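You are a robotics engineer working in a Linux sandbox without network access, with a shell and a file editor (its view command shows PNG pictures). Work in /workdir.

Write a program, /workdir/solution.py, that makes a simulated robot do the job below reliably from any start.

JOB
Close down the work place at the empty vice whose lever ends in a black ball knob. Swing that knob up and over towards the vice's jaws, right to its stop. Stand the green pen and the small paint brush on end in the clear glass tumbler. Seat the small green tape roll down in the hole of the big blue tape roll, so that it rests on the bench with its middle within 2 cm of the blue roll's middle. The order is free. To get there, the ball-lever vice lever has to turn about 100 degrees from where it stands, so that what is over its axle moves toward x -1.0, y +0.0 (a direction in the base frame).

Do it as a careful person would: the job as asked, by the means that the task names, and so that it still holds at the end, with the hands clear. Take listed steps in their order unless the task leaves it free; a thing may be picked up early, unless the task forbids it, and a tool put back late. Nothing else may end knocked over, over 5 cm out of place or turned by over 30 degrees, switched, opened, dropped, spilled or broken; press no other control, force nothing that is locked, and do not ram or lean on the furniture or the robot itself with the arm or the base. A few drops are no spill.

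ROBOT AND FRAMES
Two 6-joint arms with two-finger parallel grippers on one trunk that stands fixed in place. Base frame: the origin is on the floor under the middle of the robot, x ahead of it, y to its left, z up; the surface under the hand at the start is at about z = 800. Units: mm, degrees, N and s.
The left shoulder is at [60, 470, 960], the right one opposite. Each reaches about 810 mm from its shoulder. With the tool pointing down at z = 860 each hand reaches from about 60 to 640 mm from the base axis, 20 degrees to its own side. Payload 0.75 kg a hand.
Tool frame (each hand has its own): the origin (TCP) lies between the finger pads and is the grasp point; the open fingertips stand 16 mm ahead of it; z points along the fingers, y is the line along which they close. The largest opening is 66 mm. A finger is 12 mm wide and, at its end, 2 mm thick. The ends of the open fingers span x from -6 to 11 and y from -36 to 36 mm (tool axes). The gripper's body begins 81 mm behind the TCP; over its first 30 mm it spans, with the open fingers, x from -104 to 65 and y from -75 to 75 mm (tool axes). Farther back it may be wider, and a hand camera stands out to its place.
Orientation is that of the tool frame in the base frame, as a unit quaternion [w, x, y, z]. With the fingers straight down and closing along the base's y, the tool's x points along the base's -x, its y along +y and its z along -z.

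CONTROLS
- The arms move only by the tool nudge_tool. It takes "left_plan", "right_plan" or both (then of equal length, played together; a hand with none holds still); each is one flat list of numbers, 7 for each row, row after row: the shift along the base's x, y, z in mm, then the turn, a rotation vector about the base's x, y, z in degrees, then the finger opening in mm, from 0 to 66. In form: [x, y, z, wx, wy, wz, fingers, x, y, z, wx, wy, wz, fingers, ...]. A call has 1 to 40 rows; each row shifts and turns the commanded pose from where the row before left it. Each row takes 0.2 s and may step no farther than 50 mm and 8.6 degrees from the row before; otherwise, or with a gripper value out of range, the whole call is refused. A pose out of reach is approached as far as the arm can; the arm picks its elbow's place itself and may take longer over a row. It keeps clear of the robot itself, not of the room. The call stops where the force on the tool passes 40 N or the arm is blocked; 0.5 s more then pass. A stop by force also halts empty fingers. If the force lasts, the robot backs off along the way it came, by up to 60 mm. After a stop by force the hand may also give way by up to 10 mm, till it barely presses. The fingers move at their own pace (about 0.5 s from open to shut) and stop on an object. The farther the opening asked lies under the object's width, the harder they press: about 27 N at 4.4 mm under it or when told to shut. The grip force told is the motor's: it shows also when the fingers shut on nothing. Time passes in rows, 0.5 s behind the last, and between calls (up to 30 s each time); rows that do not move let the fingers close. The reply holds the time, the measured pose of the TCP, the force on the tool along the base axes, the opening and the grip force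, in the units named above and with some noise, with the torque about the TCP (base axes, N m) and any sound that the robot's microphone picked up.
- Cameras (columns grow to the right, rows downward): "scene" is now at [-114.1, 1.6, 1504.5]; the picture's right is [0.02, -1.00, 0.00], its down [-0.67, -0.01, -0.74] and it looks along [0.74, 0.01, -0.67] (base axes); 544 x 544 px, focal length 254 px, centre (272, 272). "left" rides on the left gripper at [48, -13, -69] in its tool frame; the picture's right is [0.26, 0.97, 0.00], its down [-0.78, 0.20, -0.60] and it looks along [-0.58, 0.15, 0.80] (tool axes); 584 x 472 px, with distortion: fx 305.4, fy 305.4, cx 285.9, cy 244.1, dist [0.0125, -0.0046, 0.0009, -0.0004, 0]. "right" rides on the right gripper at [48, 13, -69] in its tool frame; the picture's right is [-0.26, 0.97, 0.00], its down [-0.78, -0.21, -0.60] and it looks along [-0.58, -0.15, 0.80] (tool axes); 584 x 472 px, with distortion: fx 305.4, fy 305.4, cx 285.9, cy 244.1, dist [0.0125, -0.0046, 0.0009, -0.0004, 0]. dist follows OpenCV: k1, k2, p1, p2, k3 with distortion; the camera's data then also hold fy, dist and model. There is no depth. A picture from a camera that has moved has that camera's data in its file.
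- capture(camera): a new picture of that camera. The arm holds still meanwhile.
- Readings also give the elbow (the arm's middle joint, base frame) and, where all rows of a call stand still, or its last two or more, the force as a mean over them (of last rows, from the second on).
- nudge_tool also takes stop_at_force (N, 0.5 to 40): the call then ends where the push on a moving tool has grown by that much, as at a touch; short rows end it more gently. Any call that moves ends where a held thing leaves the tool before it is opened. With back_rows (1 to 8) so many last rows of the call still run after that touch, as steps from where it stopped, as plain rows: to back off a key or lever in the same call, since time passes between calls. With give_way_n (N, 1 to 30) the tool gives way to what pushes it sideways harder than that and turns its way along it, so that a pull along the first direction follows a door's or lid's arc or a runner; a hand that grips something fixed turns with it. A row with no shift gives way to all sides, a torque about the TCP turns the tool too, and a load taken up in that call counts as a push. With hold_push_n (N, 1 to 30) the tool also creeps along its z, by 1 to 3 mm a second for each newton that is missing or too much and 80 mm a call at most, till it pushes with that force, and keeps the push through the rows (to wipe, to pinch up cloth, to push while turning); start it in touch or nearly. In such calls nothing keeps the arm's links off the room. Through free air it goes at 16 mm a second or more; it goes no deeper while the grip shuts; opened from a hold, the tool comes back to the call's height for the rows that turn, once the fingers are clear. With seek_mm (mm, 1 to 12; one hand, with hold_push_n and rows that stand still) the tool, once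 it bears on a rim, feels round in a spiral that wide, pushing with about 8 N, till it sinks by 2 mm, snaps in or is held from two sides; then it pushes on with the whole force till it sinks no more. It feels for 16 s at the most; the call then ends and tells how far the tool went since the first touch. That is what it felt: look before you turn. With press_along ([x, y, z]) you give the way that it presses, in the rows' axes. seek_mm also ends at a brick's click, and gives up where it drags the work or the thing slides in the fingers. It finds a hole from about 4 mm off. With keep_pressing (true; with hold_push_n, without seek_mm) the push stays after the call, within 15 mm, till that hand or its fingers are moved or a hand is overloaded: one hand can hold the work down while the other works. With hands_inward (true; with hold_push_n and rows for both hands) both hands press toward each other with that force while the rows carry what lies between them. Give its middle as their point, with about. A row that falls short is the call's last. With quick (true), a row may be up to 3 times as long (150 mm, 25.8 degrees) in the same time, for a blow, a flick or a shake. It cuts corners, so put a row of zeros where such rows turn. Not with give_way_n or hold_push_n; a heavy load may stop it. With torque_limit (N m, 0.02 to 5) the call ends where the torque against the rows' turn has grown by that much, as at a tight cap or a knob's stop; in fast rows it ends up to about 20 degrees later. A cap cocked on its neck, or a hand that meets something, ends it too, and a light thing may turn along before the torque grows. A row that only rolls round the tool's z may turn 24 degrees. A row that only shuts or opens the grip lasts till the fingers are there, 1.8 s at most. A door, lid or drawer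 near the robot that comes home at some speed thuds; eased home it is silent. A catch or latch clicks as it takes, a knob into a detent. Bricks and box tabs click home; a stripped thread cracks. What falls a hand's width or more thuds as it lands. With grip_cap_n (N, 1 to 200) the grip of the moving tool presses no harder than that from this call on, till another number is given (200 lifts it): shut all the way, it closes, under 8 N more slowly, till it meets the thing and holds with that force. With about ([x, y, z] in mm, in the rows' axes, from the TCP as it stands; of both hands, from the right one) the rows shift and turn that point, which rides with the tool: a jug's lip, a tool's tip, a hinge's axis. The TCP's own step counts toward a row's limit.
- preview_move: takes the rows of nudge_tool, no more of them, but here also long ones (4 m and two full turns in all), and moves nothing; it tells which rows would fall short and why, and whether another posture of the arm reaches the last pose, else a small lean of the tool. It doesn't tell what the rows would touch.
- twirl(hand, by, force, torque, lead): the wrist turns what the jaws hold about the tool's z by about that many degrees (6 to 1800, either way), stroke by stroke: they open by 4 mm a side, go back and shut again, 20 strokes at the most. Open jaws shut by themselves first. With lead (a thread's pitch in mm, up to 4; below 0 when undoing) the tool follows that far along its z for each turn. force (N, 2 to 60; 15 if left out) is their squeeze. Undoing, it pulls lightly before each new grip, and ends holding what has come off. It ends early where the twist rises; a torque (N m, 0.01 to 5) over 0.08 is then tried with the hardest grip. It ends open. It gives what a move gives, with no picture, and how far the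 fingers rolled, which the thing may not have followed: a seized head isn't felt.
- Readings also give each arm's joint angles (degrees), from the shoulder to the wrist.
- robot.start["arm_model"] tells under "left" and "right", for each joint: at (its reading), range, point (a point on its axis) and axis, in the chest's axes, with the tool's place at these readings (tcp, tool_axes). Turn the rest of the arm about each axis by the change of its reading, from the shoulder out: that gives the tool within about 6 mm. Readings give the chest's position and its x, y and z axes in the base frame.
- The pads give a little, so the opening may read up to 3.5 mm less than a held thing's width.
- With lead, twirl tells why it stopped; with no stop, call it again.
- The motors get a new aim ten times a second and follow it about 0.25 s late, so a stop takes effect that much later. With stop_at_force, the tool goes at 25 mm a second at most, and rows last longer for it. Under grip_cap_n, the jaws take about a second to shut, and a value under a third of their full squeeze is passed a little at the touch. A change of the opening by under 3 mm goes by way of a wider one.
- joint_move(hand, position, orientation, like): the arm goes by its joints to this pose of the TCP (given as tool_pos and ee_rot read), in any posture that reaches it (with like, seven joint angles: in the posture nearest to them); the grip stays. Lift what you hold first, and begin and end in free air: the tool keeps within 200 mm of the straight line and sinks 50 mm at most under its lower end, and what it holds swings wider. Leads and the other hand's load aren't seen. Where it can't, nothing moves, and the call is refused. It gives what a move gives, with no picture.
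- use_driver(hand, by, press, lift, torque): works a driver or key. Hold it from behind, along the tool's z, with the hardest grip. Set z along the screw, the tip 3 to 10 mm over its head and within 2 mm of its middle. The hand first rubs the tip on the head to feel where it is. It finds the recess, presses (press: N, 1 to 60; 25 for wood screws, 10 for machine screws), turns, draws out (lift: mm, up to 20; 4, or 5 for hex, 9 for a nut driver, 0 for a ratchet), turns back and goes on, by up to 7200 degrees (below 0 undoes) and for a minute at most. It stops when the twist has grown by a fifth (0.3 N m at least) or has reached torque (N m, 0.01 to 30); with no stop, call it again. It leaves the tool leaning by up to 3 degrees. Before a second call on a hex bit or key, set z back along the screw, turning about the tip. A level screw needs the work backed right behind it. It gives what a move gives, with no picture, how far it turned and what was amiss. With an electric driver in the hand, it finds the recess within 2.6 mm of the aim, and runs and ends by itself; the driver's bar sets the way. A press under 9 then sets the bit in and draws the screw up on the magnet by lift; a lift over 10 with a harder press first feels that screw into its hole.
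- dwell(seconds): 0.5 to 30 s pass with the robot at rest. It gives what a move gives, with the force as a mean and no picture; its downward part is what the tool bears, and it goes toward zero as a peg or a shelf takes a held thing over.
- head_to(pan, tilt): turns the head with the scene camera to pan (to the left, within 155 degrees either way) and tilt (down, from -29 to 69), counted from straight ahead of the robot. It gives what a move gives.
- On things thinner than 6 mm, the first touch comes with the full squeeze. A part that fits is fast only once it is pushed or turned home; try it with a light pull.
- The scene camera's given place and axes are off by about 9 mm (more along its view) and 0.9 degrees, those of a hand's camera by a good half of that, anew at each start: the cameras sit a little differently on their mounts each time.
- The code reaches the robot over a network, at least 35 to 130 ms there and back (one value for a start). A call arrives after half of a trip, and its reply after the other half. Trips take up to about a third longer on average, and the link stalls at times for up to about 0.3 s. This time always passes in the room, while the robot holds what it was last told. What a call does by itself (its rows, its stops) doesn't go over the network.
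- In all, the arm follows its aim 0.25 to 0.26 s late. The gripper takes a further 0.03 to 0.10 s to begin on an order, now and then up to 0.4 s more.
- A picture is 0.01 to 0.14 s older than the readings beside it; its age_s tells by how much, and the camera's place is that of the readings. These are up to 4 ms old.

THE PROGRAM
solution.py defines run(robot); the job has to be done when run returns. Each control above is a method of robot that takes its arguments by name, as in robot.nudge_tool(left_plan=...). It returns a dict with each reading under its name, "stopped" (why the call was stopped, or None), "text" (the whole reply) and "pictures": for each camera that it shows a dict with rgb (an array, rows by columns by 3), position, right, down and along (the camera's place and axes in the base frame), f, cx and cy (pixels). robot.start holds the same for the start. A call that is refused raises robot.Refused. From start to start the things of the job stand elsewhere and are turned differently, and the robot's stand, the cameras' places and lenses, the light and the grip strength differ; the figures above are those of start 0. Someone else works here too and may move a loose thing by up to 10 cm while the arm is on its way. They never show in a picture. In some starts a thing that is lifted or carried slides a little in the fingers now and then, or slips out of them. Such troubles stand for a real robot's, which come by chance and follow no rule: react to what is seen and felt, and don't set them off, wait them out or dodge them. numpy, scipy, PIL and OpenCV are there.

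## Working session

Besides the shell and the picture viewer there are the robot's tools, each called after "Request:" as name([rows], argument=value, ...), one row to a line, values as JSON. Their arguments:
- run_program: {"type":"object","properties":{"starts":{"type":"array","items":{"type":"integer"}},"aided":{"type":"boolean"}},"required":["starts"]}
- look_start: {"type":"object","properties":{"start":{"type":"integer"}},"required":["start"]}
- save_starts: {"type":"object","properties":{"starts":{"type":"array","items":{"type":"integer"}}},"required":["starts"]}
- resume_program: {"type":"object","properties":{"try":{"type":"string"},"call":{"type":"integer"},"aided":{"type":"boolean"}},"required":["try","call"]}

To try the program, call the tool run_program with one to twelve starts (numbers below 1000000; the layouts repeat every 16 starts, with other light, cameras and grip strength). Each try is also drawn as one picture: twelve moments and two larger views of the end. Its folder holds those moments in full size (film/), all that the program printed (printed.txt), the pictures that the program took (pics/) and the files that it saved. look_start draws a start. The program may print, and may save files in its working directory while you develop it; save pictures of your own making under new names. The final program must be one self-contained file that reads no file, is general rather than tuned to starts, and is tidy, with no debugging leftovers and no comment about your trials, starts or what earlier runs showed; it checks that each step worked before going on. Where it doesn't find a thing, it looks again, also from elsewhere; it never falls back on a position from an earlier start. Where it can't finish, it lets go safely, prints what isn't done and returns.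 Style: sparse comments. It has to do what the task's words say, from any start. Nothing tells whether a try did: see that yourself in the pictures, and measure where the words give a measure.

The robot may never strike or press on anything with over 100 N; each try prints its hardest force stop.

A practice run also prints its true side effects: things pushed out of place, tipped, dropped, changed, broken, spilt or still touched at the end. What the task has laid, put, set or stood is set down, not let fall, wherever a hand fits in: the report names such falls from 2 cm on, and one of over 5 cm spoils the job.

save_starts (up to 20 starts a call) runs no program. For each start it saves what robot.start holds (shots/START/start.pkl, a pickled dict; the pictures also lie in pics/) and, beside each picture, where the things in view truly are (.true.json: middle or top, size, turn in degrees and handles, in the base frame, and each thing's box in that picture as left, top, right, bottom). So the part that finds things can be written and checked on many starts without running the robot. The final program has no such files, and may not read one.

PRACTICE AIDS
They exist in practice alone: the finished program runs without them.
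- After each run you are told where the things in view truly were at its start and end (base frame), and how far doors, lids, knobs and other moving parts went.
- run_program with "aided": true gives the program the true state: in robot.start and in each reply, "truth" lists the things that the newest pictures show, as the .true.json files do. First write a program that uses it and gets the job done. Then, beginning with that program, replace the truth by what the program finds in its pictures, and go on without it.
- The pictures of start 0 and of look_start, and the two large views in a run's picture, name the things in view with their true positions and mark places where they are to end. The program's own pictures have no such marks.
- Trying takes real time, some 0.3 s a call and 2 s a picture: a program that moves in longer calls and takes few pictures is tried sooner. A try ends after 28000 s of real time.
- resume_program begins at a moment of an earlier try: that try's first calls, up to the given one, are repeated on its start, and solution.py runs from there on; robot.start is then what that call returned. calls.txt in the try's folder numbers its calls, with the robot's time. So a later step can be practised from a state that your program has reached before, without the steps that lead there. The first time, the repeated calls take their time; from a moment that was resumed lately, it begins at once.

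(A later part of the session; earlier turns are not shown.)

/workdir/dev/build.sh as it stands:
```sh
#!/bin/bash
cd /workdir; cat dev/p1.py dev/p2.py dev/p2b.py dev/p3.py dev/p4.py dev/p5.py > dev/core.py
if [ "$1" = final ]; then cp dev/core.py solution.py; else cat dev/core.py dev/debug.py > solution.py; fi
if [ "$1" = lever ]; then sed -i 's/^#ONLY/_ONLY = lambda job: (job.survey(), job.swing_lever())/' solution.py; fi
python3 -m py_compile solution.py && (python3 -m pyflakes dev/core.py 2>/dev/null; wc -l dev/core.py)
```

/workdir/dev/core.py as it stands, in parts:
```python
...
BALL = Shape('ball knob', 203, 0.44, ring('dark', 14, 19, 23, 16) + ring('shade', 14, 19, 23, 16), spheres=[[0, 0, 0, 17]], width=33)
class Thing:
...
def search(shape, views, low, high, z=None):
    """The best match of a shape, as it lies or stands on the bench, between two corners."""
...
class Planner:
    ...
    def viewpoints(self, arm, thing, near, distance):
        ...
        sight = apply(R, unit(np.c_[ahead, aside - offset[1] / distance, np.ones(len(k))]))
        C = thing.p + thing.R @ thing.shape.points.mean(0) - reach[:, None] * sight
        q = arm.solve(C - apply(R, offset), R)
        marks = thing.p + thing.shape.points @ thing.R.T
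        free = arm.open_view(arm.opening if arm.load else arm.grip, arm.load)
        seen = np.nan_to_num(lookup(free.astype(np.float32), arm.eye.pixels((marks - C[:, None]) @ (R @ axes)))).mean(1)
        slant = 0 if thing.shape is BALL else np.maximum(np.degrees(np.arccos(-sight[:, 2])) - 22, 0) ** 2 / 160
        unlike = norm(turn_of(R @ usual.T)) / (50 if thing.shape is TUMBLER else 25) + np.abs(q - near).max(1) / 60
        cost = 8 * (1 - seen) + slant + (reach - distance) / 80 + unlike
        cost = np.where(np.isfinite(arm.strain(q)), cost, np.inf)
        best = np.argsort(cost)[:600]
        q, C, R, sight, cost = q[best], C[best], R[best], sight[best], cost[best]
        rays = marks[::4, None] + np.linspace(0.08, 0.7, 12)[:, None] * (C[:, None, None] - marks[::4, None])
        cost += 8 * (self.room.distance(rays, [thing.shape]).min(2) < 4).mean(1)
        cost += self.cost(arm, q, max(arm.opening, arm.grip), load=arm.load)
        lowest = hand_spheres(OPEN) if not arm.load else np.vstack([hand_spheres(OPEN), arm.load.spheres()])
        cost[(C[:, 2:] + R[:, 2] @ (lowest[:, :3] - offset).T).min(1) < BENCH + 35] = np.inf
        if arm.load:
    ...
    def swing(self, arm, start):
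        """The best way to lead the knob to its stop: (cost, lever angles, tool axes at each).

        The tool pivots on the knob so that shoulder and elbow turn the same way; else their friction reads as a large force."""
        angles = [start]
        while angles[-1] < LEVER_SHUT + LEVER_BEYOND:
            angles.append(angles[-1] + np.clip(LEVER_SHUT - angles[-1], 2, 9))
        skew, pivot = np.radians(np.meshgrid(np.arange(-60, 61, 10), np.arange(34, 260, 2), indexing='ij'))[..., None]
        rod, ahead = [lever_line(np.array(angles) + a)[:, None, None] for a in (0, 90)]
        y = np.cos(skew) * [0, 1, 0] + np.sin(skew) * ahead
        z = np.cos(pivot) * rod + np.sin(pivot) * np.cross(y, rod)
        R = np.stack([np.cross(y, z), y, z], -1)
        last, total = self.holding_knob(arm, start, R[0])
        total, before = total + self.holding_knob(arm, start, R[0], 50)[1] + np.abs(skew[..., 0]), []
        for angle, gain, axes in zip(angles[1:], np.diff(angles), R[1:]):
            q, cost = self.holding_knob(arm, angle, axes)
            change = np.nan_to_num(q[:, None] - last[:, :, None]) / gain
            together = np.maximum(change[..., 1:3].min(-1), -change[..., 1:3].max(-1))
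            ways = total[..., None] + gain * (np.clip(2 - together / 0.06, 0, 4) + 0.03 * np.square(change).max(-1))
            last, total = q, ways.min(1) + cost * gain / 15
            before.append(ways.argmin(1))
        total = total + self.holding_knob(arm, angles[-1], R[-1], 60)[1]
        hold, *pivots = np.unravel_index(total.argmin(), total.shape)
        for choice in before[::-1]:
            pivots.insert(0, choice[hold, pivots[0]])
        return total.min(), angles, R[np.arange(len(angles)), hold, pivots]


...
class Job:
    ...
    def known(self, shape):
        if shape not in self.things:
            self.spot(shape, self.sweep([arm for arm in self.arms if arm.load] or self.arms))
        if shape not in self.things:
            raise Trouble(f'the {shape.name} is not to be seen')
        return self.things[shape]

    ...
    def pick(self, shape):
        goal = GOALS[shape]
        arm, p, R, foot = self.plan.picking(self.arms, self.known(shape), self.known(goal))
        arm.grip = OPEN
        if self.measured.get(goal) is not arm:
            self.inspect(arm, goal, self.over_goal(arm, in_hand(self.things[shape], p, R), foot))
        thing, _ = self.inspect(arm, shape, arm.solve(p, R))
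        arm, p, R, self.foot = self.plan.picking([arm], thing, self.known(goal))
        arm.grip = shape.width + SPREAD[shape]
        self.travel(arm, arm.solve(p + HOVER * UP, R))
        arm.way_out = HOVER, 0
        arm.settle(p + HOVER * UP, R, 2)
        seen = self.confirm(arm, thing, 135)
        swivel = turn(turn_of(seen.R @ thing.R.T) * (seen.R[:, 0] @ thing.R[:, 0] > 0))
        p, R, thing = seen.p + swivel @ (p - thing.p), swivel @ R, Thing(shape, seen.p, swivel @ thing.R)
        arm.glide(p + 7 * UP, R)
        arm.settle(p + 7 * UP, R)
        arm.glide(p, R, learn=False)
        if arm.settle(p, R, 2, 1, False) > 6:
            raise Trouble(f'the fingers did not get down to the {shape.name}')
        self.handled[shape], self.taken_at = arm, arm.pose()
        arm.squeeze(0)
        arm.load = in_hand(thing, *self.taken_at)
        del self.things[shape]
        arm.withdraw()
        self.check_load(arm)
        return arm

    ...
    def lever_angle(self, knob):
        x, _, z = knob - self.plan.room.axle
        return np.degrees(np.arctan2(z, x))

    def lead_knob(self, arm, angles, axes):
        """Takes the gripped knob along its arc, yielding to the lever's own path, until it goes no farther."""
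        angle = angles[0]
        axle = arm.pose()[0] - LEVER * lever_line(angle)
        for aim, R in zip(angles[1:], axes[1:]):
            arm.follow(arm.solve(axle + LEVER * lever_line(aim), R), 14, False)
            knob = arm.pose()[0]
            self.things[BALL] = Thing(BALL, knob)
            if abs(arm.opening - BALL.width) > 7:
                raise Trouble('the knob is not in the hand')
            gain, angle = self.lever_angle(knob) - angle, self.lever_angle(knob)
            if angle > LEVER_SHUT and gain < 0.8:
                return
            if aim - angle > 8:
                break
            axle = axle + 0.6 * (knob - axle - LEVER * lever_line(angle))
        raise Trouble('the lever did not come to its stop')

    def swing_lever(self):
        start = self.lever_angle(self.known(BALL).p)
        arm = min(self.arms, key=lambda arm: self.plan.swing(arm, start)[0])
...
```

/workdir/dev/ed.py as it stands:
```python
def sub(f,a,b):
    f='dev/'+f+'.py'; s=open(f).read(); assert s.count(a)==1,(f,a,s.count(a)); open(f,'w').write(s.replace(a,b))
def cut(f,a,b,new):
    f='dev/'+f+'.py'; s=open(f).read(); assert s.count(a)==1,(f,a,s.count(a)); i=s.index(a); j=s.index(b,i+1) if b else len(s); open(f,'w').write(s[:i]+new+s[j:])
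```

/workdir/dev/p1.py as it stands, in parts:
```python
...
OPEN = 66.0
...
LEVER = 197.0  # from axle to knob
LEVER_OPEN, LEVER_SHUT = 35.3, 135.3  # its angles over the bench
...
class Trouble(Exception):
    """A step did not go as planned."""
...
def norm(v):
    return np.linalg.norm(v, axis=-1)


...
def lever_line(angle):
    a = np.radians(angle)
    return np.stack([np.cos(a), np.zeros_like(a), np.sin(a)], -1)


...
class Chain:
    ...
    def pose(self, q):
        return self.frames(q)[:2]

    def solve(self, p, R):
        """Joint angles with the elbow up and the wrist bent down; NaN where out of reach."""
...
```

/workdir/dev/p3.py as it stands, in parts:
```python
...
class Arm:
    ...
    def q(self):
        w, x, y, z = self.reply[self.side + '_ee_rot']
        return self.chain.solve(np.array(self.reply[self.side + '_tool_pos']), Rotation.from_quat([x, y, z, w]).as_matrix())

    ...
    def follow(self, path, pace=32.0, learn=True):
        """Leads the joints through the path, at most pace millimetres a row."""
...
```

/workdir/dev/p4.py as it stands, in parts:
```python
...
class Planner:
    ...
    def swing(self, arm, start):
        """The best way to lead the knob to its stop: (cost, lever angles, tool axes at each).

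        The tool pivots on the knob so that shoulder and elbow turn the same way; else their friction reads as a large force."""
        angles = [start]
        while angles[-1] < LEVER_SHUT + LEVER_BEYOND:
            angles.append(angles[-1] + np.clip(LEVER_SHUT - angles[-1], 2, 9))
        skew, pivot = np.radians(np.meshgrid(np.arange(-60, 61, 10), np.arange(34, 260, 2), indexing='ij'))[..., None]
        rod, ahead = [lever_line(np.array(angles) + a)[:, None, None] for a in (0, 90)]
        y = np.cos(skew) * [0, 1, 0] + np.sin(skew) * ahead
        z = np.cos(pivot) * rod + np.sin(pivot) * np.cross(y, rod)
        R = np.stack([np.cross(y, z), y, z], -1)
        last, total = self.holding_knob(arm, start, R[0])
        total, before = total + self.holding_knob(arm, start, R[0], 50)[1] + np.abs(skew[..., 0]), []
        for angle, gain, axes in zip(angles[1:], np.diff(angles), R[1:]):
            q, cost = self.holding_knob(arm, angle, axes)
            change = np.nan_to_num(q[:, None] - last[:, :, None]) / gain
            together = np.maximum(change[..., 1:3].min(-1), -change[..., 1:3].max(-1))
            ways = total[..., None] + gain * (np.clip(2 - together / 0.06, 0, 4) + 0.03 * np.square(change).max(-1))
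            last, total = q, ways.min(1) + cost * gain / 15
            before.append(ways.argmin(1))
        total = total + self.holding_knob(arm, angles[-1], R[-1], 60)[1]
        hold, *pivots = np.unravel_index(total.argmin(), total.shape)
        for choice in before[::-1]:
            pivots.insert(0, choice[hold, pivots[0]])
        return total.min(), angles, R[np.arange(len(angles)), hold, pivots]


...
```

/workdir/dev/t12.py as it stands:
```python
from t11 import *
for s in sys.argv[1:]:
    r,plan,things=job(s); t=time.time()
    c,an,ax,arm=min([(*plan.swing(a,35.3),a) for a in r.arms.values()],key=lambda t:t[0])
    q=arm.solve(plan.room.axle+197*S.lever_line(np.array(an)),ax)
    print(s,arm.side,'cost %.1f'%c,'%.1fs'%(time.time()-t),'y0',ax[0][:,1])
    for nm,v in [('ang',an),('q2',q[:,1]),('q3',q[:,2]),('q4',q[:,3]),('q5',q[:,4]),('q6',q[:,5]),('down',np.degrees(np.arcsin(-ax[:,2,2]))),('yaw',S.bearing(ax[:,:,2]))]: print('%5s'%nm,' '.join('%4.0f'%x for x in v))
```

```bash
cd /workdir && export OMP_NUM_THREADS=1; sed -i 's/gain \* (np.clip(2 - together \/ 0.06, 0, 4) + /gain * (np.maximum(0.6 - 5 * together, 0) + /' dev/p4.py; dev/build.sh lever; python3 dev/t12.py 014_start0 014_start9 014_start10
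```

```text
1355 dev/core.py
014_start0 left cost 53.8 3.3s y0 [ 0.37  0.77 -0.52]
  ang   35   44   53   62   71   80   89   98  107  116  125  134  136  138  140  142  144  146  148
   q2   54   50   46   43   40   38   37   36   36   34   34   36   35   35   35   36   36   36   36
   q3   44   43   43   42   40   39   38   37   37   41   45   47   48   50   51   52   53   54   55
   q4   61   43   36   28   21   13    4   -4  -12  -19  -24  -29  -29  -30  -31  -32  -32  -33  -33
   q5    9   23   33   43   53   62   71   79   87   91   95   99   99   99   99  100  100  100  100
   q6  -33  -20  -18  -16  -14  -12   -9   -6   -3    2    8   14   16   18   20   21   23   25   27
 down   11   18   24   30   38   45   53   59   64   65   64   61   60   60   59   58   57   56   55
  yaw  -33  -40  -44  -47  -48  -46  -41  -31  -15    3   21   36   38   39   41   42   44   45   46
014_start9 left cost 25.5 3.4s y0 [ 0.5   0.5  -0.71]
  ang   35   44   53   62   71   80   89   98  107  116  125  134  136  138  140  142  144  146  148
   q2   49   46   42   39   35   31   29   27   27   27   29   30   30   31   31   31   32   32   33
   q3   63   61   58   56   53   52   50   49   50   52   57   61   62   64   65   66   67   67   68
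   q4  116   96   79   65   49   34   16   -0  -16  -28  -37  -43  -44  -44  -45  -45  -46  -46  -46
   q5   38   44   50   56   63   69   76   83   91   97  103  107  107  107  108  108  109  109  110
   q6  -85  -74  -66  -60  -54  -49  -43  -36  -29  -22  -13   -3   -0    2    5    7    9   12   14
 down   -1    4   11   19   30   42   56   69   74   67   58   49   48   46   45   43   42   41   40
  yaw  -44  -54  -61  -66  -68  -67  -61  -41    6   43   59   67   68   69   69   70   71   72   73
014_start10 right cost 49.4 3.1s y0 [-0.44  0.64  0.63]
  ang   35   44   53   62   71   80   89   98  107  116  125  134  136  138  140  142  144  146  148
   q2   54   50   47   44   42   39   37   36   35   34   34   37   37   37   37   38   38   39   39
   q3   47   45   44   41   39   37   36   36   36   41   44   46   47   48   49   50   51   51   52
   q4  111   75   60   48   37   26   15    4   -6  -16  -24  -29  -30  -31  -32  -33  -34  -35  -35
   q5   12   23   33   43   52   60   68   75   83   86   91   97   97   97   98   98   99   99  100
   q6  -71  -43  -34  -29  -25  -21  -18  -15  -10   -5    2    9   11   13   15   17   18   20   22
 down    6   13   19   27   35   44   52   60   65   65   62   57   56   55   53   52   51   50   49
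  yaw   40   48   54   58   59   57   51   39   18   -4  -23  -38  -40  -42  -43  -44  -46  -47  -49
```

Request:
run_program(starts=[0,4,9,10,6], aided=true)

```text
start 0: the program ran to its end; ended at 174 s after 91 calls; force stops 0; side effects: none; picture: runs/019_start0/film.png
truly, at the start (base frame, mm): ball-lever vice lever middle [620.0, 113.0, 924.0], turned to 100.0 degrees (shut 0.0, open 100.0); green pen middle [420.0, -163.0, 804.0], turned 174.0 degrees; tumbler middle [423.0, -9.0, 846.0], turned 10.0 degrees; paint brush middle [245.0, -313.0, 806.0], turned -104.0 degrees; insulating tape middle [290.0, 371.0, 809.0], turned -49.0 degrees; slotted stator middle [391.0, -610.0, 908.0], turned -117.0 degrees; ball-lever vice jaw middle [433.0, 113.0, 879.0], slid to -12.0 (shut -14.0, open 2.0); insulation slip middle [394.0, 165.0, 800.0], turned 170.0 degrees; slotted stator middle [395.0, -610.0, 836.0], turned -170.0 degrees; masking tape middle [422.0, 290.0, 812.0], turned -180.0 degrees; wound stator middle [478.0, 408.0, 898.0], turned -179.0 degrees; wound stator middle [522.0, 409.0, 935.0], turned 91.0 degrees; wound stator middle [566.0, 408.0, 972.0], turned -90.0 degrees; wound stator middle [434.0, 409.0, 861.0], turned 179.0 degrees; wound stator middle [390.0, 408.0, 824.0], turned -89.0 degrees; wound stator middle [522.0, 409.0, 861.0], turned 178.0 degrees
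truly, at the end (base frame, mm): ball-lever vice lever middle [526.0, 113.0, 925.0], turned to -6.0 degrees (shut 0.0, open 100.0); green pen middle [420.0, -163.0, 804.0], turned 174.0 degrees; tumbler middle [423.0, -9.0, 846.0], turned 10.0 degrees; paint brush middle [245.0, -313.0, 806.0], turned -104.0 degrees; insulating tape middle [290.0, 371.0, 809.0], turned -49.0 degrees; ball-lever vice jaw middle [420.0, 113.0, 879.0], slid to 0.7 (shut -14.0, open 2.0); wound stator middle [566.0, 408.0, 972.0], turned -90.0 degrees; wound stator middle [522.0, 409.0, 935.0], turned 91.0 degrees; wound stator middle [478.0, 408.0, 898.0], turned -179.0 degrees; masking tape middle [422.0, 290.0, 812.0], turned -180.0 degrees; insulation slip middle [394.0, 165.0, 800.0], turned 170.0 degrees; wound stator middle [610.0, 408.0, 935.0], turned 91.0 degrees; wound stator middle [566.0, 407.0, 898.0], turned 90.0 degrees; wound stator middle [434.0, 409.0, 861.0], turned 179.0 degrees; wound stator middle [522.0, 409.0, 861.0], turned 178.0 degrees; slotted stator middle [391.0, -610.0, 908.0], turned -117.0 degrees
truly, parts that move: ball-lever vice lever turns from 0 (shut) to 100 (open) degrees: 100 at the start, -6 to 100 on the way, -6 at the end; ball-lever vice jaw slides from -14 (shut) to 2 (open) mm: -12 at the start, -12 to 0.7 on the way, 0.7 at the end; spray trigger turns from 0 (shut) to 20 (open) degrees: -0 at the start, -0 to -0 on the way, -0 at the end

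start 4: the program ran to its end; ended at 138 s after 69 calls; force stops 1, the hardest at 40 N; side effects: vice3 lever is still touched; picture: runs/019_start4/film.png
truly, at the start (base frame, mm): ball-lever vice lever middle [620.0, 113.0, 924.0], turned to 100.0 degrees (shut 0.0, open 100.0); green pen middle [443.0, -132.0, 804.0], turned 45.0 degrees; tumbler middle [312.0, -7.0, 846.0], turned 59.0 degrees; paint brush middle [263.0, -316.0, 806.0], turned -90.0 degrees; insulating tape middle [261.0, 397.0, 809.0], turned 166.0 degrees; slotted stator middle [391.0, -610.0, 908.0], turned -117.0 degrees; ball-lever vice jaw middle [433.0, 113.0, 879.0], slid to -12.0 (shut -14.0, open 2.0); slotted stator middle [395.0, -610.0, 836.0], turned -170.0 degrees; insulation slip middle [394.0, 165.0, 800.0], turned 170.0 degrees; masking tape middle [425.0, 253.0, 812.0], turned -180.0 degrees; wound stator middle [522.0, 409.0, 935.0], turned 91.0 degrees; wound stator middle [478.0, 408.0, 898.0], turned -179.0 degrees; wound stator middle [566.0, 408.0, 972.0], turned -90.0 degrees; wound stator middle [434.0, 409.0, 861.0], turned 179.0 degrees; wound stator middle [390.0, 408.0, 824.0], turned -89.0 degrees; wound stator middle [566.0, 407.0, 898.0], turned 90.0 degrees
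truly, at the end (base frame, mm): ball-lever vice lever middle [590.0, 113.0, 946.0], turned to 63.5 degrees (shut 0.0, open 100.0); green pen middle [443.0, -132.0, 804.0], turned 45.0 degrees; tumbler middle [312.0, -7.0, 846.0], turned 59.0 degrees; paint brush middle [263.0, -316.0, 806.0], turned -90.0 degrees; insulating tape middle [261.0, 397.0, 809.0], turned 166.0 degrees; ball-lever vice jaw middle [428.0, 113.0, 879.0], slid to -7.6 (shut -14.0, open 2.0); slotted stator middle [391.0, -610.0, 908.0], turned -117.0 degrees; spray bottle middle [812.0, -50.0, 909.0], turned 180.0 degrees; wound stator middle [566.0, 408.0, 972.0], turned -90.0 degrees; wound stator middle [610.0, 408.0, 935.0], turned 91.0 degrees; insulation slip middle [509.0, -36.0, 800.0], turned 160.0 degrees; wound stator middle [654.0, 408.0, 898.0], turned 179.0 degrees; wound stator middle [522.0, 409.0, 935.0], turned 91.0 degrees; wound stator middle [566.0, 407.0, 898.0], turned 90.0 degrees; masking tape middle [425.0, 253.0, 812.0], turned -180.0 degrees; wound stator middle [610.0, 409.0, 861.0], turned -180.0 degrees
truly, parts that move: ball-lever vice lever turns from 0 (shut) to 100 (open) degrees: 100 at the start, 63.5 to 100 on the way, 63.5 at the end; ball-lever vice jaw slides from -14 (shut) to 2 (open) mm: -12 at the start, -12 to -7.6 on the way, -7.6 at the end; spray trigger turns from 0 (shut) to 20 (open) degrees: -0 at the start, -0 to -0 on the way, -0 at the end
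Traceback (most recent call last):
  File "solution.py", line 763, in follow
    self.send(np.vstack([aims, aims[-1]]))
    ~~~~~~~~~^^^^^^^^^^^^^^^^^^^^^^^^^^^^^
  File "solution.py", line 749, in send
    self.command('nudge_tool', **{self.side + '_plan': chunk.ravel().tolist()})
    ~~~~~~~~~~~~^^^^^^^^^^^^^^^^^^^^^^^^^^^^^^^^^^^^^^^^^^^^^^^^^^^^^^^^^^^^^^^
  File "solution.py", line 726, in command
    raise Trouble(f"the {self.side} arm stopped: {self.reply['stopped']}")
<run_path>.Trouble: the left arm stopped: stopped in row 8 (left hand): the force on the tool passed its limit at 40 N (the readings are from after the stop); the commanded pose is now the measured one

start 9: the program ran to its end; ended at 174 s after 92 calls; force stops 0; side effects: none; picture: runs/019_start9/film.png
truly, at the start (base frame, mm): ball-lever vice lever middle [620.0, 213.0, 924.0], turned to 100.0 degrees (shut 0.0, open 100.0); green pen middle [351.0, -97.0, 804.0], turned 11.0 degrees; tumbler middle [412.0, 28.0, 846.0], turned 86.0 degrees; paint brush middle [388.0, -240.0, 806.0], turned -61.0 degrees; insulating tape middle [259.0, 446.0, 809.0], turned 97.0 degrees; slotted stator middle [391.0, -510.0, 908.0], turned -117.0 degrees; ball-lever vice jaw middle [433.0, 213.0, 879.0], slid to -12.0 (shut -14.0, open 2.0); slotted stator middle [395.0, -510.0, 836.0], turned -170.0 degrees; insulation slip middle [394.0, 265.0, 800.0], turned 170.0 degrees; masking tape middle [406.0, 349.0, 812.0], turned -180.0 degrees; wound stator middle [478.0, 508.0, 898.0], turned -179.0 degrees; wound stator middle [522.0, 509.0, 935.0], turned 91.0 degrees; wound stator middle [434.0, 509.0, 861.0], turned 179.0 degrees; wound stator middle [566.0, 508.0, 972.0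], turned -90.0 degrees
truly, at the end (base frame, mm): ball-lever vice lever middle [526.0, 213.0, 925.0], turned to -6.0 degrees (shut 0.0, open 100.0); green pen middle [351.0, -97.0, 804.0], turned 11.0 degrees; tumbler middle [412.0, 28.0, 846.0], turned 86.0 degrees; paint brush middle [388.0, -240.0, 806.0], turned -61.0 degrees; insulating tape middle [259.0, 446.0, 809.0], turned 97.0 degrees; ball-lever vice jaw middle [420.0, 213.0, 879.0], slid to 0.7 (shut -14.0, open 2.0); slotted stator middle [391.0, -510.0, 908.0], turned -117.0 degrees; insulation slip middle [394.0, 265.0, 800.0], turned 170.0 degrees; masking tape middle [406.0, 349.0, 812.0], turned -180.0 degrees; insulation slip middle [509.0, 64.0, 800.0], turned 160.0 degrees; slotted stator middle [395.0, -510.0, 836.0], turned -170.0 degrees; wound stator middle [522.0, 509.0, 935.0], turned 91.0 degrees; wound stator middle [478.0, 508.0, 898.0], turned -179.0 degrees; wound stator middle [566.0, 508.0, 972.0], turned -90.0 degrees; wound stator middle [434.0, 509.0, 861.0], turned 179.0 degrees; insulation slip middle [543.0, -39.0, 800.0], turned -160.0 degrees
truly, parts that move: ball-lever vice lever turns from 0 (shut) to 100 (open) degrees: 100 at the start, -6 to 100 on the way, -6 at the end; ball-lever vice jaw slides from -14 (shut) to 2 (open) mm: -12 at the start, -12 to 0.7 on the way, 0.7 at the end; spray trigger turns from 0 (shut) to 20 (open) degrees: -0 at the start, -0 to -0 on the way, -0 at the end; red-grip vice lever turns from 0 (shut) to 100 (open) degrees: -0.8 at the start, -0.8 to -0.8 on the way, -0.8 at the end

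start 10: the program ran to its end; ended at 146 s after 75 calls; force stops 1, the hardest at 40 N; side effects: vice3 lever is still touched; picture: runs/019_start10/film.png
truly, at the start (base frame, mm): ball-lever vice lever middle [620.0, -87.0, 924.0], turned to 100.0 degrees (shut 0.0, open 100.0); green pen middle [416.0, -280.0, 804.0], turned 133.0 degrees; tumbler middle [306.0, -276.0, 846.0], turned -8.0 degrees; paint brush middle [305.0, -470.0, 806.0], turned 170.0 degrees; insulating tape middle [242.0, 296.0, 809.0], turned -101.0 degrees; bare core middle [512.0, 536.0, 908.0], turned -167.0 degrees; bare core middle [524.0, 439.0, 908.0], turned -104.0 degrees; ball-lever vice jaw middle [432.0, -87.0, 879.0], slid to -12.0 (shut -14.0, open 2.0); wound stator middle [514.0, 300.0, 935.0], turned 179.0 degrees; wound stator middle [471.0, 300.0, 898.0], turned -88.0 degrees; wound stator middle [558.0, 300.0, 972.0], turned -92.0 degrees; bare core middle [512.0, 537.0, 877.0], turned -110.0 degrees; bare core middle [522.0, 437.0, 877.0], turned -170.0 degrees; wound stator middle [427.0, 299.0, 861.0], turned -91.0 degrees; wound stator middle [602.0, 299.0, 1009.0], turned -178.0 degrees; slot tamper middle [388.0, 519.0, 802.0], turned -90.0 degrees
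truly, at the end (base frame, mm): ball-lever vice lever middle [544.0, -87.0, 941.0], turned to 17.3 degrees (shut 0.0, open 100.0); green pen middle [416.0, -280.0, 804.0], turned 133.0 degrees; tumbler middle [306.0, -276.0, 846.0], turned -8.0 degrees; paint brush middle [305.0, -470.0, 806.0], turned 170.0 degrees; insulating tape middle [242.0, 296.0, 809.0], turned -101.0 degrees; ball-lever vice jaw middle [423.0, -87.0, 879.0], slid to -2.1 (shut -14.0, open 2.0); masking tape middle [400.0, 54.0, 812.0], turned 180.0 degrees; insulation slip middle [509.0, -236.0, 800.0], turned 160.0 degrees; wound stator middle [566.0, 208.0, 972.0], turned -90.0 degrees; wound stator middle [522.0, 208.0, 935.0], turned 91.0 degrees; wound stator middle [478.0, 208.0, 898.0], turned -179.0 degrees; wound stator middle [610.0, 208.0, 935.0], turned 91.0 degrees; wound stator middle [566.0, 207.0, 898.0], turned 89.0 degrees; wound stator middle [522.0, 208.0, 861.0], turned 178.0 degrees; bare core middle [512.0, 536.0, 908.0], turned -167.0 degrees; wound stator middle [434.0, 209.0, 861.0], turned 179.0 degrees
truly, parts that move: ball-lever vice lever turns from 0 (shut) to 100 (open) degrees: 100 at the start, 17.3 to 100 on the way, 17.3 at the end; ball-lever vice jaw slides from -14 (shut) to 2 (open) mm: -12 at the start, -12 to -2.1 on the way, -2.1 at the end; spray trigger turns from 0 (shut) to 20 (open) degrees: -0 at the start, -0 to -0 on the way, -0 at the end; red-grip vice lever turns from 0 (shut) to 100 (open) degrees: -0.8 at the start, -0.8 to -0.8 on the way, -0.8 at the end
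Traceback (most recent call last):
  File "solution.py", line 763, in follow
    self.send(np.vstack([aims, aims[-1]]))
    ~~~~~~~~~^^^^^^^^^^^^^^^^^^^^^^^^^^^^^
  File "solution.py", line 749, in send
    self.command('nudge_tool', **{self.side + '_plan': chunk.ravel().tolist()})
    ~~~~~~~~~~~~^^^^^^^^^^^^^^^^^^^^^^^^^^^^^^^^^^^^^^^^^^^^^^^^^^^^^^^^^^^^^^^
  File "solution.py", line 726, in command
    raise Trouble(f"the {self.side} arm stopped: {self.reply['stopped']}")
<run_path>.Trouble: the right arm stopped: stopped in row 7 (right hand): the force on the tool passed its limit at 40 N (the readings are from after the stop); the commanded pose is now the measured one

start 6: the program ran to its end; ended at 178 s after 91 calls; force stops 0; side effects: none; picture: runs/019_start6/film.png
truly, at the start (base frame, mm): ball-lever vice lever middle [620.0, 113.0, 924.0], turned to 100.0 degrees (shut 0.0, open 100.0); green pen middle [456.0, -143.0, 804.0], turned -69.0 degrees; tumbler middle [294.0, -15.0, 846.0], turned 39.0 degrees; paint brush middle [296.0, -332.0, 806.0], turned -66.0 degrees; insulating tape middle [249.0, 363.0, 809.0], turned -179.0 degrees; slotted stator middle [391.0, -610.0, 908.0], turned -117.0 degrees; ball-lever vice jaw middle [433.0, 113.0, 879.0], slid to -12.0 (shut -14.0, open 2.0); masking tape middle [343.0, 250.0, 812.0], turned -180.0 degrees; insulation slip middle [394.0, 165.0, 800.0], turned 170.0 degrees; slotted stator middle [395.0, -610.0, 836.0], turned -170.0 degrees; wound stator middle [522.0, 409.0, 935.0], turned 91.0 degrees; wound stator middle [478.0, 408.0, 898.0], turned -179.0 degrees; wound stator middle [566.0, 408.0, 972.0], turned -90.0 degrees; wound stator middle [434.0, 409.0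, 861.0], turned 179.0 degrees; wound stator middle [390.0, 408.0, 824.0], turned -89.0 degrees; wound stator middle [522.0, 409.0, 861.0], turned 178.0 degrees
truly, at the end (base frame, mm): ball-lever vice lever middle [526.0, 113.0, 925.0], turned to -6.0 degrees (shut 0.0, open 100.0); green pen middle [456.0, -143.0, 804.0], turned -69.0 degrees; tumbler middle [294.0, -15.0, 846.0], turned 39.0 degrees; paint brush middle [296.0, -332.0, 806.0], turned -66.0 degrees; insulating tape middle [249.0, 363.0, 809.0], turned -179.0 degrees; ball-lever vice jaw middle [420.0, 113.0, 879.0], slid to 0.7 (shut -14.0, open 2.0); wound stator middle [566.0, 408.0, 972.0], turned -90.0 degrees; wound stator middle [522.0, 409.0, 935.0], turned 91.0 degrees; wound stator middle [478.0, 408.0, 898.0], turned -179.0 degrees; wound stator middle [610.0, 408.0, 935.0], turned 91.0 degrees; wound stator middle [566.0, 407.0, 898.0], turned 90.0 degrees; insulation slip middle [394.0, 165.0, 800.0], turned 170.0 degrees; masking tape middle [343.0, 250.0, 812.0], turned -180.0 degrees; wound stator middle [434.0, 409.0, 861.0], turned 179.0 degrees; wound stator middle [522.0, 409.0, 861.0], turned 178.0 degrees; slotted stator middle [391.0, -610.0, 908.0], turned -117.0 degrees
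truly, parts that move: ball-lever vice lever turns from 0 (shut) to 100 (open) degrees: 100 at the start, -6 to 100 on the way, -6 at the end; ball-lever vice jaw slides from -14 (shut) to 2 (open) mm: -12 at the start, -12 to 0.7 on the way, 0.7 at the end; spray trigger turns from 0 (shut) to 20 (open) degrees: -0 at the start, -0 to -0 on the way, -0 at the end
```

```bash
cd /workdir && cat > dev/lev.sh <<'E'
#!/bin/bash
for r in "$@"; do echo "== $r"; awk '/confirm  -> <ball/ && !s {s=1} s' runs/$r/dbg.txt | python3 -c "
import sys,re,numpy as np
out=[];t=''
for l in sys.stdin:
    m=re.search(r'lever \[.*\] None None None (\S+)',l)
    if m: t=m[1]
    m=re.search(r'err \[(.*?)\] dq .* F \[(.*?)\] o (\S+)',l)
    if m: out.append('%s:F%.0f,e%.0f,o%.0f'%(t,np.linalg.norm(np.array(m[2].split(),float)),np.linalg.norm(np.array(m[1].split(),float)),float(m[3])))
    if 'STOPPED' in l or 'RAISED' in l: out.append('!!'+l[4:30])
    if 'squeeze' in l: out.append('SQ')
    if 'search_knob' in l: out.append(l.strip()[-50:])
print(' '.join(out))"; done
E
chmod +x dev/lev.sh; dev/lev.sh $(cd runs; ls -d 019_*)
```

```text
== 019_start0
:F29,e7,o66 :F10,e5,o66 :F20,e2,o66 SQ 91.0:F10,e1,o32 81.8:F12,e2,o32 72.6:F13,e2,o32 64.0:F31,e4,o32 54.8:F31,e3,o32 45.3:F11,e3,o32 36.4:F12,e3,o32 28.2:F18,e4,o32 19.6:F9,e4,o32 11.3:F13,e5,o32 3.0:F11,e7,o32 1.3:F6,e6,o32 -0.8:F6,e6,o32 -2.6:F9,e6,o32 -4.2:F10,e7,o32 -6.0:F12,e7,o32 -6.0:F17,e14,o32 SQ -6.0:F28,e3,o66 -6.0:F27,e3,o66 -6.0:F21,e0,o66 -6.0:F13,e2,o66 knob [ 419.3  109.5 1014.5] ax[100   0   0] s0.80>
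== 019_start10
:F17,e4,o66 :F8,e4,o66 :F3,e3,o66 SQ 91.4:F19,e2,o32 81.4:F13,e3,o32 73.1:F32,e3,o31 63.4:F20,e3,o31 53.4:F14,e4,o31 45.2:F14,e3,o31 36.0:F12,e3,o31 26.5:F40,e4,o31 !!STOPPED stopped in row 7 ( 17.3:F32,e5,o31 !!swing_lever RAISED Trouble
== 019_start4
:F30,e2,o66 SQ 91.3:F22,e1,o31 82.2:F12,e3,o31 73.3:F11,e3,o31 !!STOPPED stopped in row 8 ( 63.5:F6,e2,o31 !!swing_lever RAISED Trouble
== 019_start6
:F29,e4,o66 :F28,e2,o66 SQ 91.8:F10,e3,o31 82.2:F26,e3,o31 72.8:F16,e3,o31 63.6:F14,e3,o31 54.8:F12,e4,o31 44.8:F37,e4,o31 36.5:F29,e3,o31 28.3:F3,e4,o31 19.6:F14,e3,o31 11.1:F12,e4,o31 2.7:F9,e5,o31 1.2:F9,e5,o31 -0.7:F13,e5,o31 -2.6:F12,e5,o31 -4.6:F12,e5,o31 -6.0:F7,e6,o31 -6.0:F11,e13,o31 SQ -6.0:F35,e2,o66 -6.0:F18,e2,o66 -6.0:F25,e2,o66 -6.0:F15,e2,o66 knob [ 419.9  116.8 1013.5] ax[100   0   0] s0.80>
== 019_start9
:F22,e4,o66 :F27,e4,o66 :F20,e3,o66 SQ 92.2:F19,e4,o32 82.2:F34,e3,o32 73.4:F20,e5,o32 64.0:F15,e4,o32 55.0:F19,e4,o32 46.1:F12,e3,o32 37.5:F13,e4,o32 28.2:F11,e2,o32 19.7:F5,e3,o31 11.4:F9,e4,o32 3.0:F8,e4,o32 1.1:F7,e3,o32 -0.9:F11,e2,o32 -2.7:F8,e2,o32 -4.8:F8,e2,o32 -6.0:F8,e4,o32 -6.0:F16,e10,o31 SQ -6.0:F25,e1,o66 -6.0:F26,e2,o66 -6.0:F4,e3,o66 -6.0:F25,e3,o66 knob [ 415.5  209.6 1012.1] ax[100   0   0] s0.50>
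```

```bash
cd /workdir && grep -n -B7 -A4 "STOPPED" runs/014_start4/dbg.txt | head -14 | cut -c1-150; echo; cat runs/014_*/dbg.txt | python3 -c "
import sys,re,numpy as np
F=[]
for l in sys.stdin:
    m=re.search(r'move (.) \[(.*?)\] err .* F \[(.*?)\] o (\S+)',l)
    if m: F.append((round(np.linalg.norm(np.array(m[3].split(),float))),m[1],m[2],m[4]))
F=[f for f in F if not 30<float(f[3])<35]
print(len(F),sorted(F)[::-1][:12])"
```

```text
224-191   move r [306.   1. 997.] err [-1.  -1.7  0.3] dq [ 0 -6 11  0 -4 -3] F [-10 -23  -7] o 66.1 t 318.7
225-192 search  -> <tumbler [309.5  -7.2 894.1] ax[100   0   0] s0.67>
226-192 search_tumbler  -> <pen [319.7  19.3 878.7] ax[30  5 95] s0.71>
227-192 is_put (pen) -> .
228-193   move r [ 253. -474. 1154.] err [-0.2  1.5  1. ] dq [ 5  2 -4  0  5  5] F [11  2  8] o 66.1 t 326.4
229-194   move l [ 640.  117. 1039.] err [ 0.2  2.7 -3.2] dq [-2 -2  8  2 -3  1] F [-21  18  -4] o 66.1 t 331.7
230-196   move l [ 668.  206. 1054.] err [-1.1 -0.7 -1.9] dq [ 2  0  3 -4  1  8] F [-30  17 -10] o 66.1 t 333.8
231:198 STOPPED stopped in row 4 (left hand): the force on the tool passed its limit at 40 N (the readings are from after the stop); the commanded pos
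232-198   move l [ 669.  204. 1061.] err [-36.5  -1.1 -11.5] dq [ 110    2  -65 -483  184  620] F [-29  16 -10] o 66.1 t 335.1
233-198 swing_lever RAISED Trouble('the left arm stopped: stopped in row 4 (left hand): the force on the tool passed its limit at 40 N (the readings a
234-200   move l [ 683.  212. 1054.] err [ 0.8 -1.6 -1.8] dq [ 0  6 -8  4  3 -4] F [-32  15 -11] o 66.1 t 338.1
235-202   move l [ 607.  125. 1082.] err [-2.1 -2.9 -6. ] dq [ 4  5 -1 -3  5  3] F [ 2  0 -9] o 66.1 t 340.2
--
240-208   move l [ 729.  116. 1010.] err [ 0.2 -0.9  1.8] dq [ 0  0 -2  1 -2  1] F [-14  11   4] o 66.1 t 347.4

672 [(37, 'l', ' 683.  212. 1054.', '66.1'), (36, 'r', '416. -18. 996.', '65.4'), (36, 'l', ' 668.  206. 1054.', '66.1'), (35, 'r', '415. -18. 995.', '65.9'), (35, 'l', ' 669.  204. 1061.', '66.1'), (33, 'r', '423. -19. 994.', '65.9'), (33, 'r', ' 445.  -79. 1039.', '65.9'), (32, 'l', ' 652.  154. 1053.', '66.0'), (30, 'r', ' 639. -210. 1077.', '66.0'), (30, 'l', ' 722.  119. 1015.', '66.1'), (30, 'l', ' 583.  105. 1144.', '65.9'), (29, 'r', '391.  -8. 992.', '66.0')]
```

```bash
cd /workdir && export OMP_NUM_THREADS=1; python3 - <<'E'
import sys; sys.path.insert(0,'dev')
from ed import *
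sub('p4','''        skew, pivot = np.radians(np.meshgrid(np.arange(-60, 61, 10), np.arange(34, 260, 2), indexing='ij'))[..., None]
        rod, ahead = [lever_line(np.array(angles) + a)[:, None, None] for a in (0, 90)]
        y = np.cos(skew) * [0, 1, 0] + np.sin(skew) * ahead
        z = np.cos(pivot) * rod + np.sin(pivot) * np.cross(y, rod)
''','''        angles = np.array(angles)
        skew, dip = np.meshgrid(-arm.sign * np.arange(0, 61, 10), np.arange(-15, 130, 0.8), indexing='ij')
        rod, ahead = [lever_line(angles + a)[:, None, None] for a in (0, 90)]
        skew, pivot = np.radians(skew)[..., None], np.radians(angles[:, None, None] + dip)[..., None]
        y = np.cos(skew) * [0, 1, 0] + np.sin(skew) * ahead
        z = np.cos(pivot) * rod + np.sin(pivot) * np.cross(y, rod)
''')
sub('p4','np.maximum(0.6 - 5 * together, 0) + ','np.maximum(0.6 - 5 * together, -40 * together).clip(0) + ')
cut('p5','    def lead_knob(self, arm, angles, axes):','        arm.grip = OPEN\n        knob, _','''    def lead_knob(self, arm, angles, axes):
        """Takes the gripped knob along its arc, the last part step by step, until it goes no farther."""
        path = arm.solve(arm.pose()[0] + LEVER * (lever_line(angles) - lever_line(angles[0])), axes)
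        first = max(np.searchsorted(angles, LEVER_SHUT), 1)
        angle = angles[0]
        for part in [path[1:first + 1], *path[first + 1:]]:
            try:
                arm.follow(part, 12, False)
            finally:
                self.things[BALL] = Thing(BALL, arm.pose()[0])
            if abs(arm.opening - BALL.width) > 7:
                raise Trouble('the knob is not in the hand')
            before, angle = angle, self.lever_angle(arm.pose()[0])
            if angle > LEVER_SHUT and angle - before < 0.8:
                return
        raise Trouble('the lever did not come to its stop')

    def swing_lever(self):
        arm = self.arms[0 if self.known(BALL).p[1] > 0 else 1]
''')
sub('p4','''        cost = 8 * (1 - seen) + slant + (reach - distance) / 80 + unlike
''','''        cost = 8 * (1 - seen) + slant + (reach - distance) / 80 + unlike + np.maximum(48 - q[:, 2], 0) / 6
''')
E
dev/build.sh lever; python3 dev/t12.py 014_start0 014_start9 014_start10 014_start4
```

```text
1355 dev/core.py
014_start0 left cost 37.2 3.0s y0 [ 0.5   0.5  -0.71]
  ang   35   44   53   62   71   80   89   98  107  116  125  134  136  138  140  142  144  146  148
   q2   59   55   51   48   44   40   38   36   35   36   38   39   39   39   40   40   41   42   42
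   q3   44   44   42   40   40   39   38   37   37   38   40   45   46   47   48   48   49   49   51
   q4  128   98   80   65   51   37   22    7   -7  -20  -30  -37  -38  -40  -41  -42  -43  -44  -44
   q5   27   35   43   50   57   64   72   79   87   94  100  103  103  104  104  105  106  107  107
   q6  -88  -66  -56  -49  -45  -40  -35  -30  -24  -18  -11   -2   -0    2    4    6    8   10   13
 down   -2    3   10   18   27   37   49   59   65   65   60   53   51   50   48   47   45   44   43
  yaw  -43  -53  -60  -65  -67  -66  -61  -48  -23    8   30   41   43   44   45   47   48   50   50
014_start9 left cost 19.1 2.7s y0 [ 0.5   0.5  -0.71]
  ang   35   44   53   62   71   80   89   98  107  116  125  134  136  138  140  142  144  146  148
   q2   49   46   43   39   35   31   28   27   27   28   30   31   32   32   32   33   33   34   34
   q3   60   59   57   55   54   53   51   49   50   51   55   60   60   62   63   64   65   65   66
   q4  107   91   77   64   50   34   17   -0  -16  -29  -38  -43  -44  -44  -45  -45  -46  -46  -46
   q5   38   45   51   57   62   68   75   84   91   99  105  108  109  109  110  110  111  111  112
   q6  -76  -69  -64  -59  -55  -50  -43  -36  -29  -22  -13   -3   -1    2    4    6    9   11   14
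 down    2    6   12   20   30   42   56   69   74   67   57   49   47   46   44   43   42   40   39
  yaw  -47  -55  -61  -66  -68  -67  -61  -41    6   46   62   68   70   71   72   72   73   74   75
014_start10 right cost 34.5 2.8s y0 [-0.5   0.5   0.71]
  ang   35   44   53   62   71   80   89   98  107  116  125  134  136  138  140  142  144  146  148
   q2   57   53   50   46   42   38   36   35   35   35   37   38   38   39   39   40   40   41   41
   q3   46   45   45   44   43   42   40   39   37   39   41   45   46   47   48   49   49   50   51
   q4  126   99   83   69   55   40   25   10   -4  -16  -26  -34  -35  -36  -37  -38  -39  -40  -41
   q5   22   29   37   44   51   58   66   74   82   88   94   98   98   99   99  100  101  102  102
   q6  -81  -62  -53  -48  -43  -38  -32  -27  -21  -15   -8    1    3    5    7    9   11   13   15
 down   -1    4   10   18   27   37   49   59   65   65   60   53   51   50   48   47   45   44   43
  yaw   44   54   60   65   67   66   61   48   23   -6  -28  -40  -41  -43  -44  -46  -47  -48  -49
014_start4 left cost 25.4 3.3s y0 [ 0.5   0.5  -0.71]
  ang   35   44   53   62   71   80   89   98  107  116  125  134  136  138  140  142  144  146  148
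   q2   56   53   49   46   42   38   36   35   34   35   36   37   38   38   38   39   40   40   40
   q3   47   46   45   43   42   41   40   38   38   39   42   47   48   49   50   51   51   52   53
   q4  118   95   79   64   51   37   22    7   -8  -20  -30  -37  -38  -39  -40  -41  -42  -43  -43
   q5   26   33   41   48   55   62   69   78   85   92   97  101  101  101  102  103  104  104  104
   q6  -75  -60  -53  -46  -42  -37  -32  -27  -21  -15   -7    1    3    6    8   10   12   14   17
 down    1    5   11   19   28   39   50   61   67   66   60   53   51   50   48   47   45   44   42
  yaw  -46  -54  -61  -66  -68  -66  -61  -47  -19   13   34   45   46   48   49   50   52   53   53
```

```bash
cd /workdir && sed -i 's/        while angles\[-1\] < LEVER_SHUT + LEVER_BEYOND:/        while angles[-1] < max(LEVER_SHUT, start) + LEVER_BEYOND:/' dev/p4.py && dev/build.sh lever
```

```text
1355 dev/core.py
```

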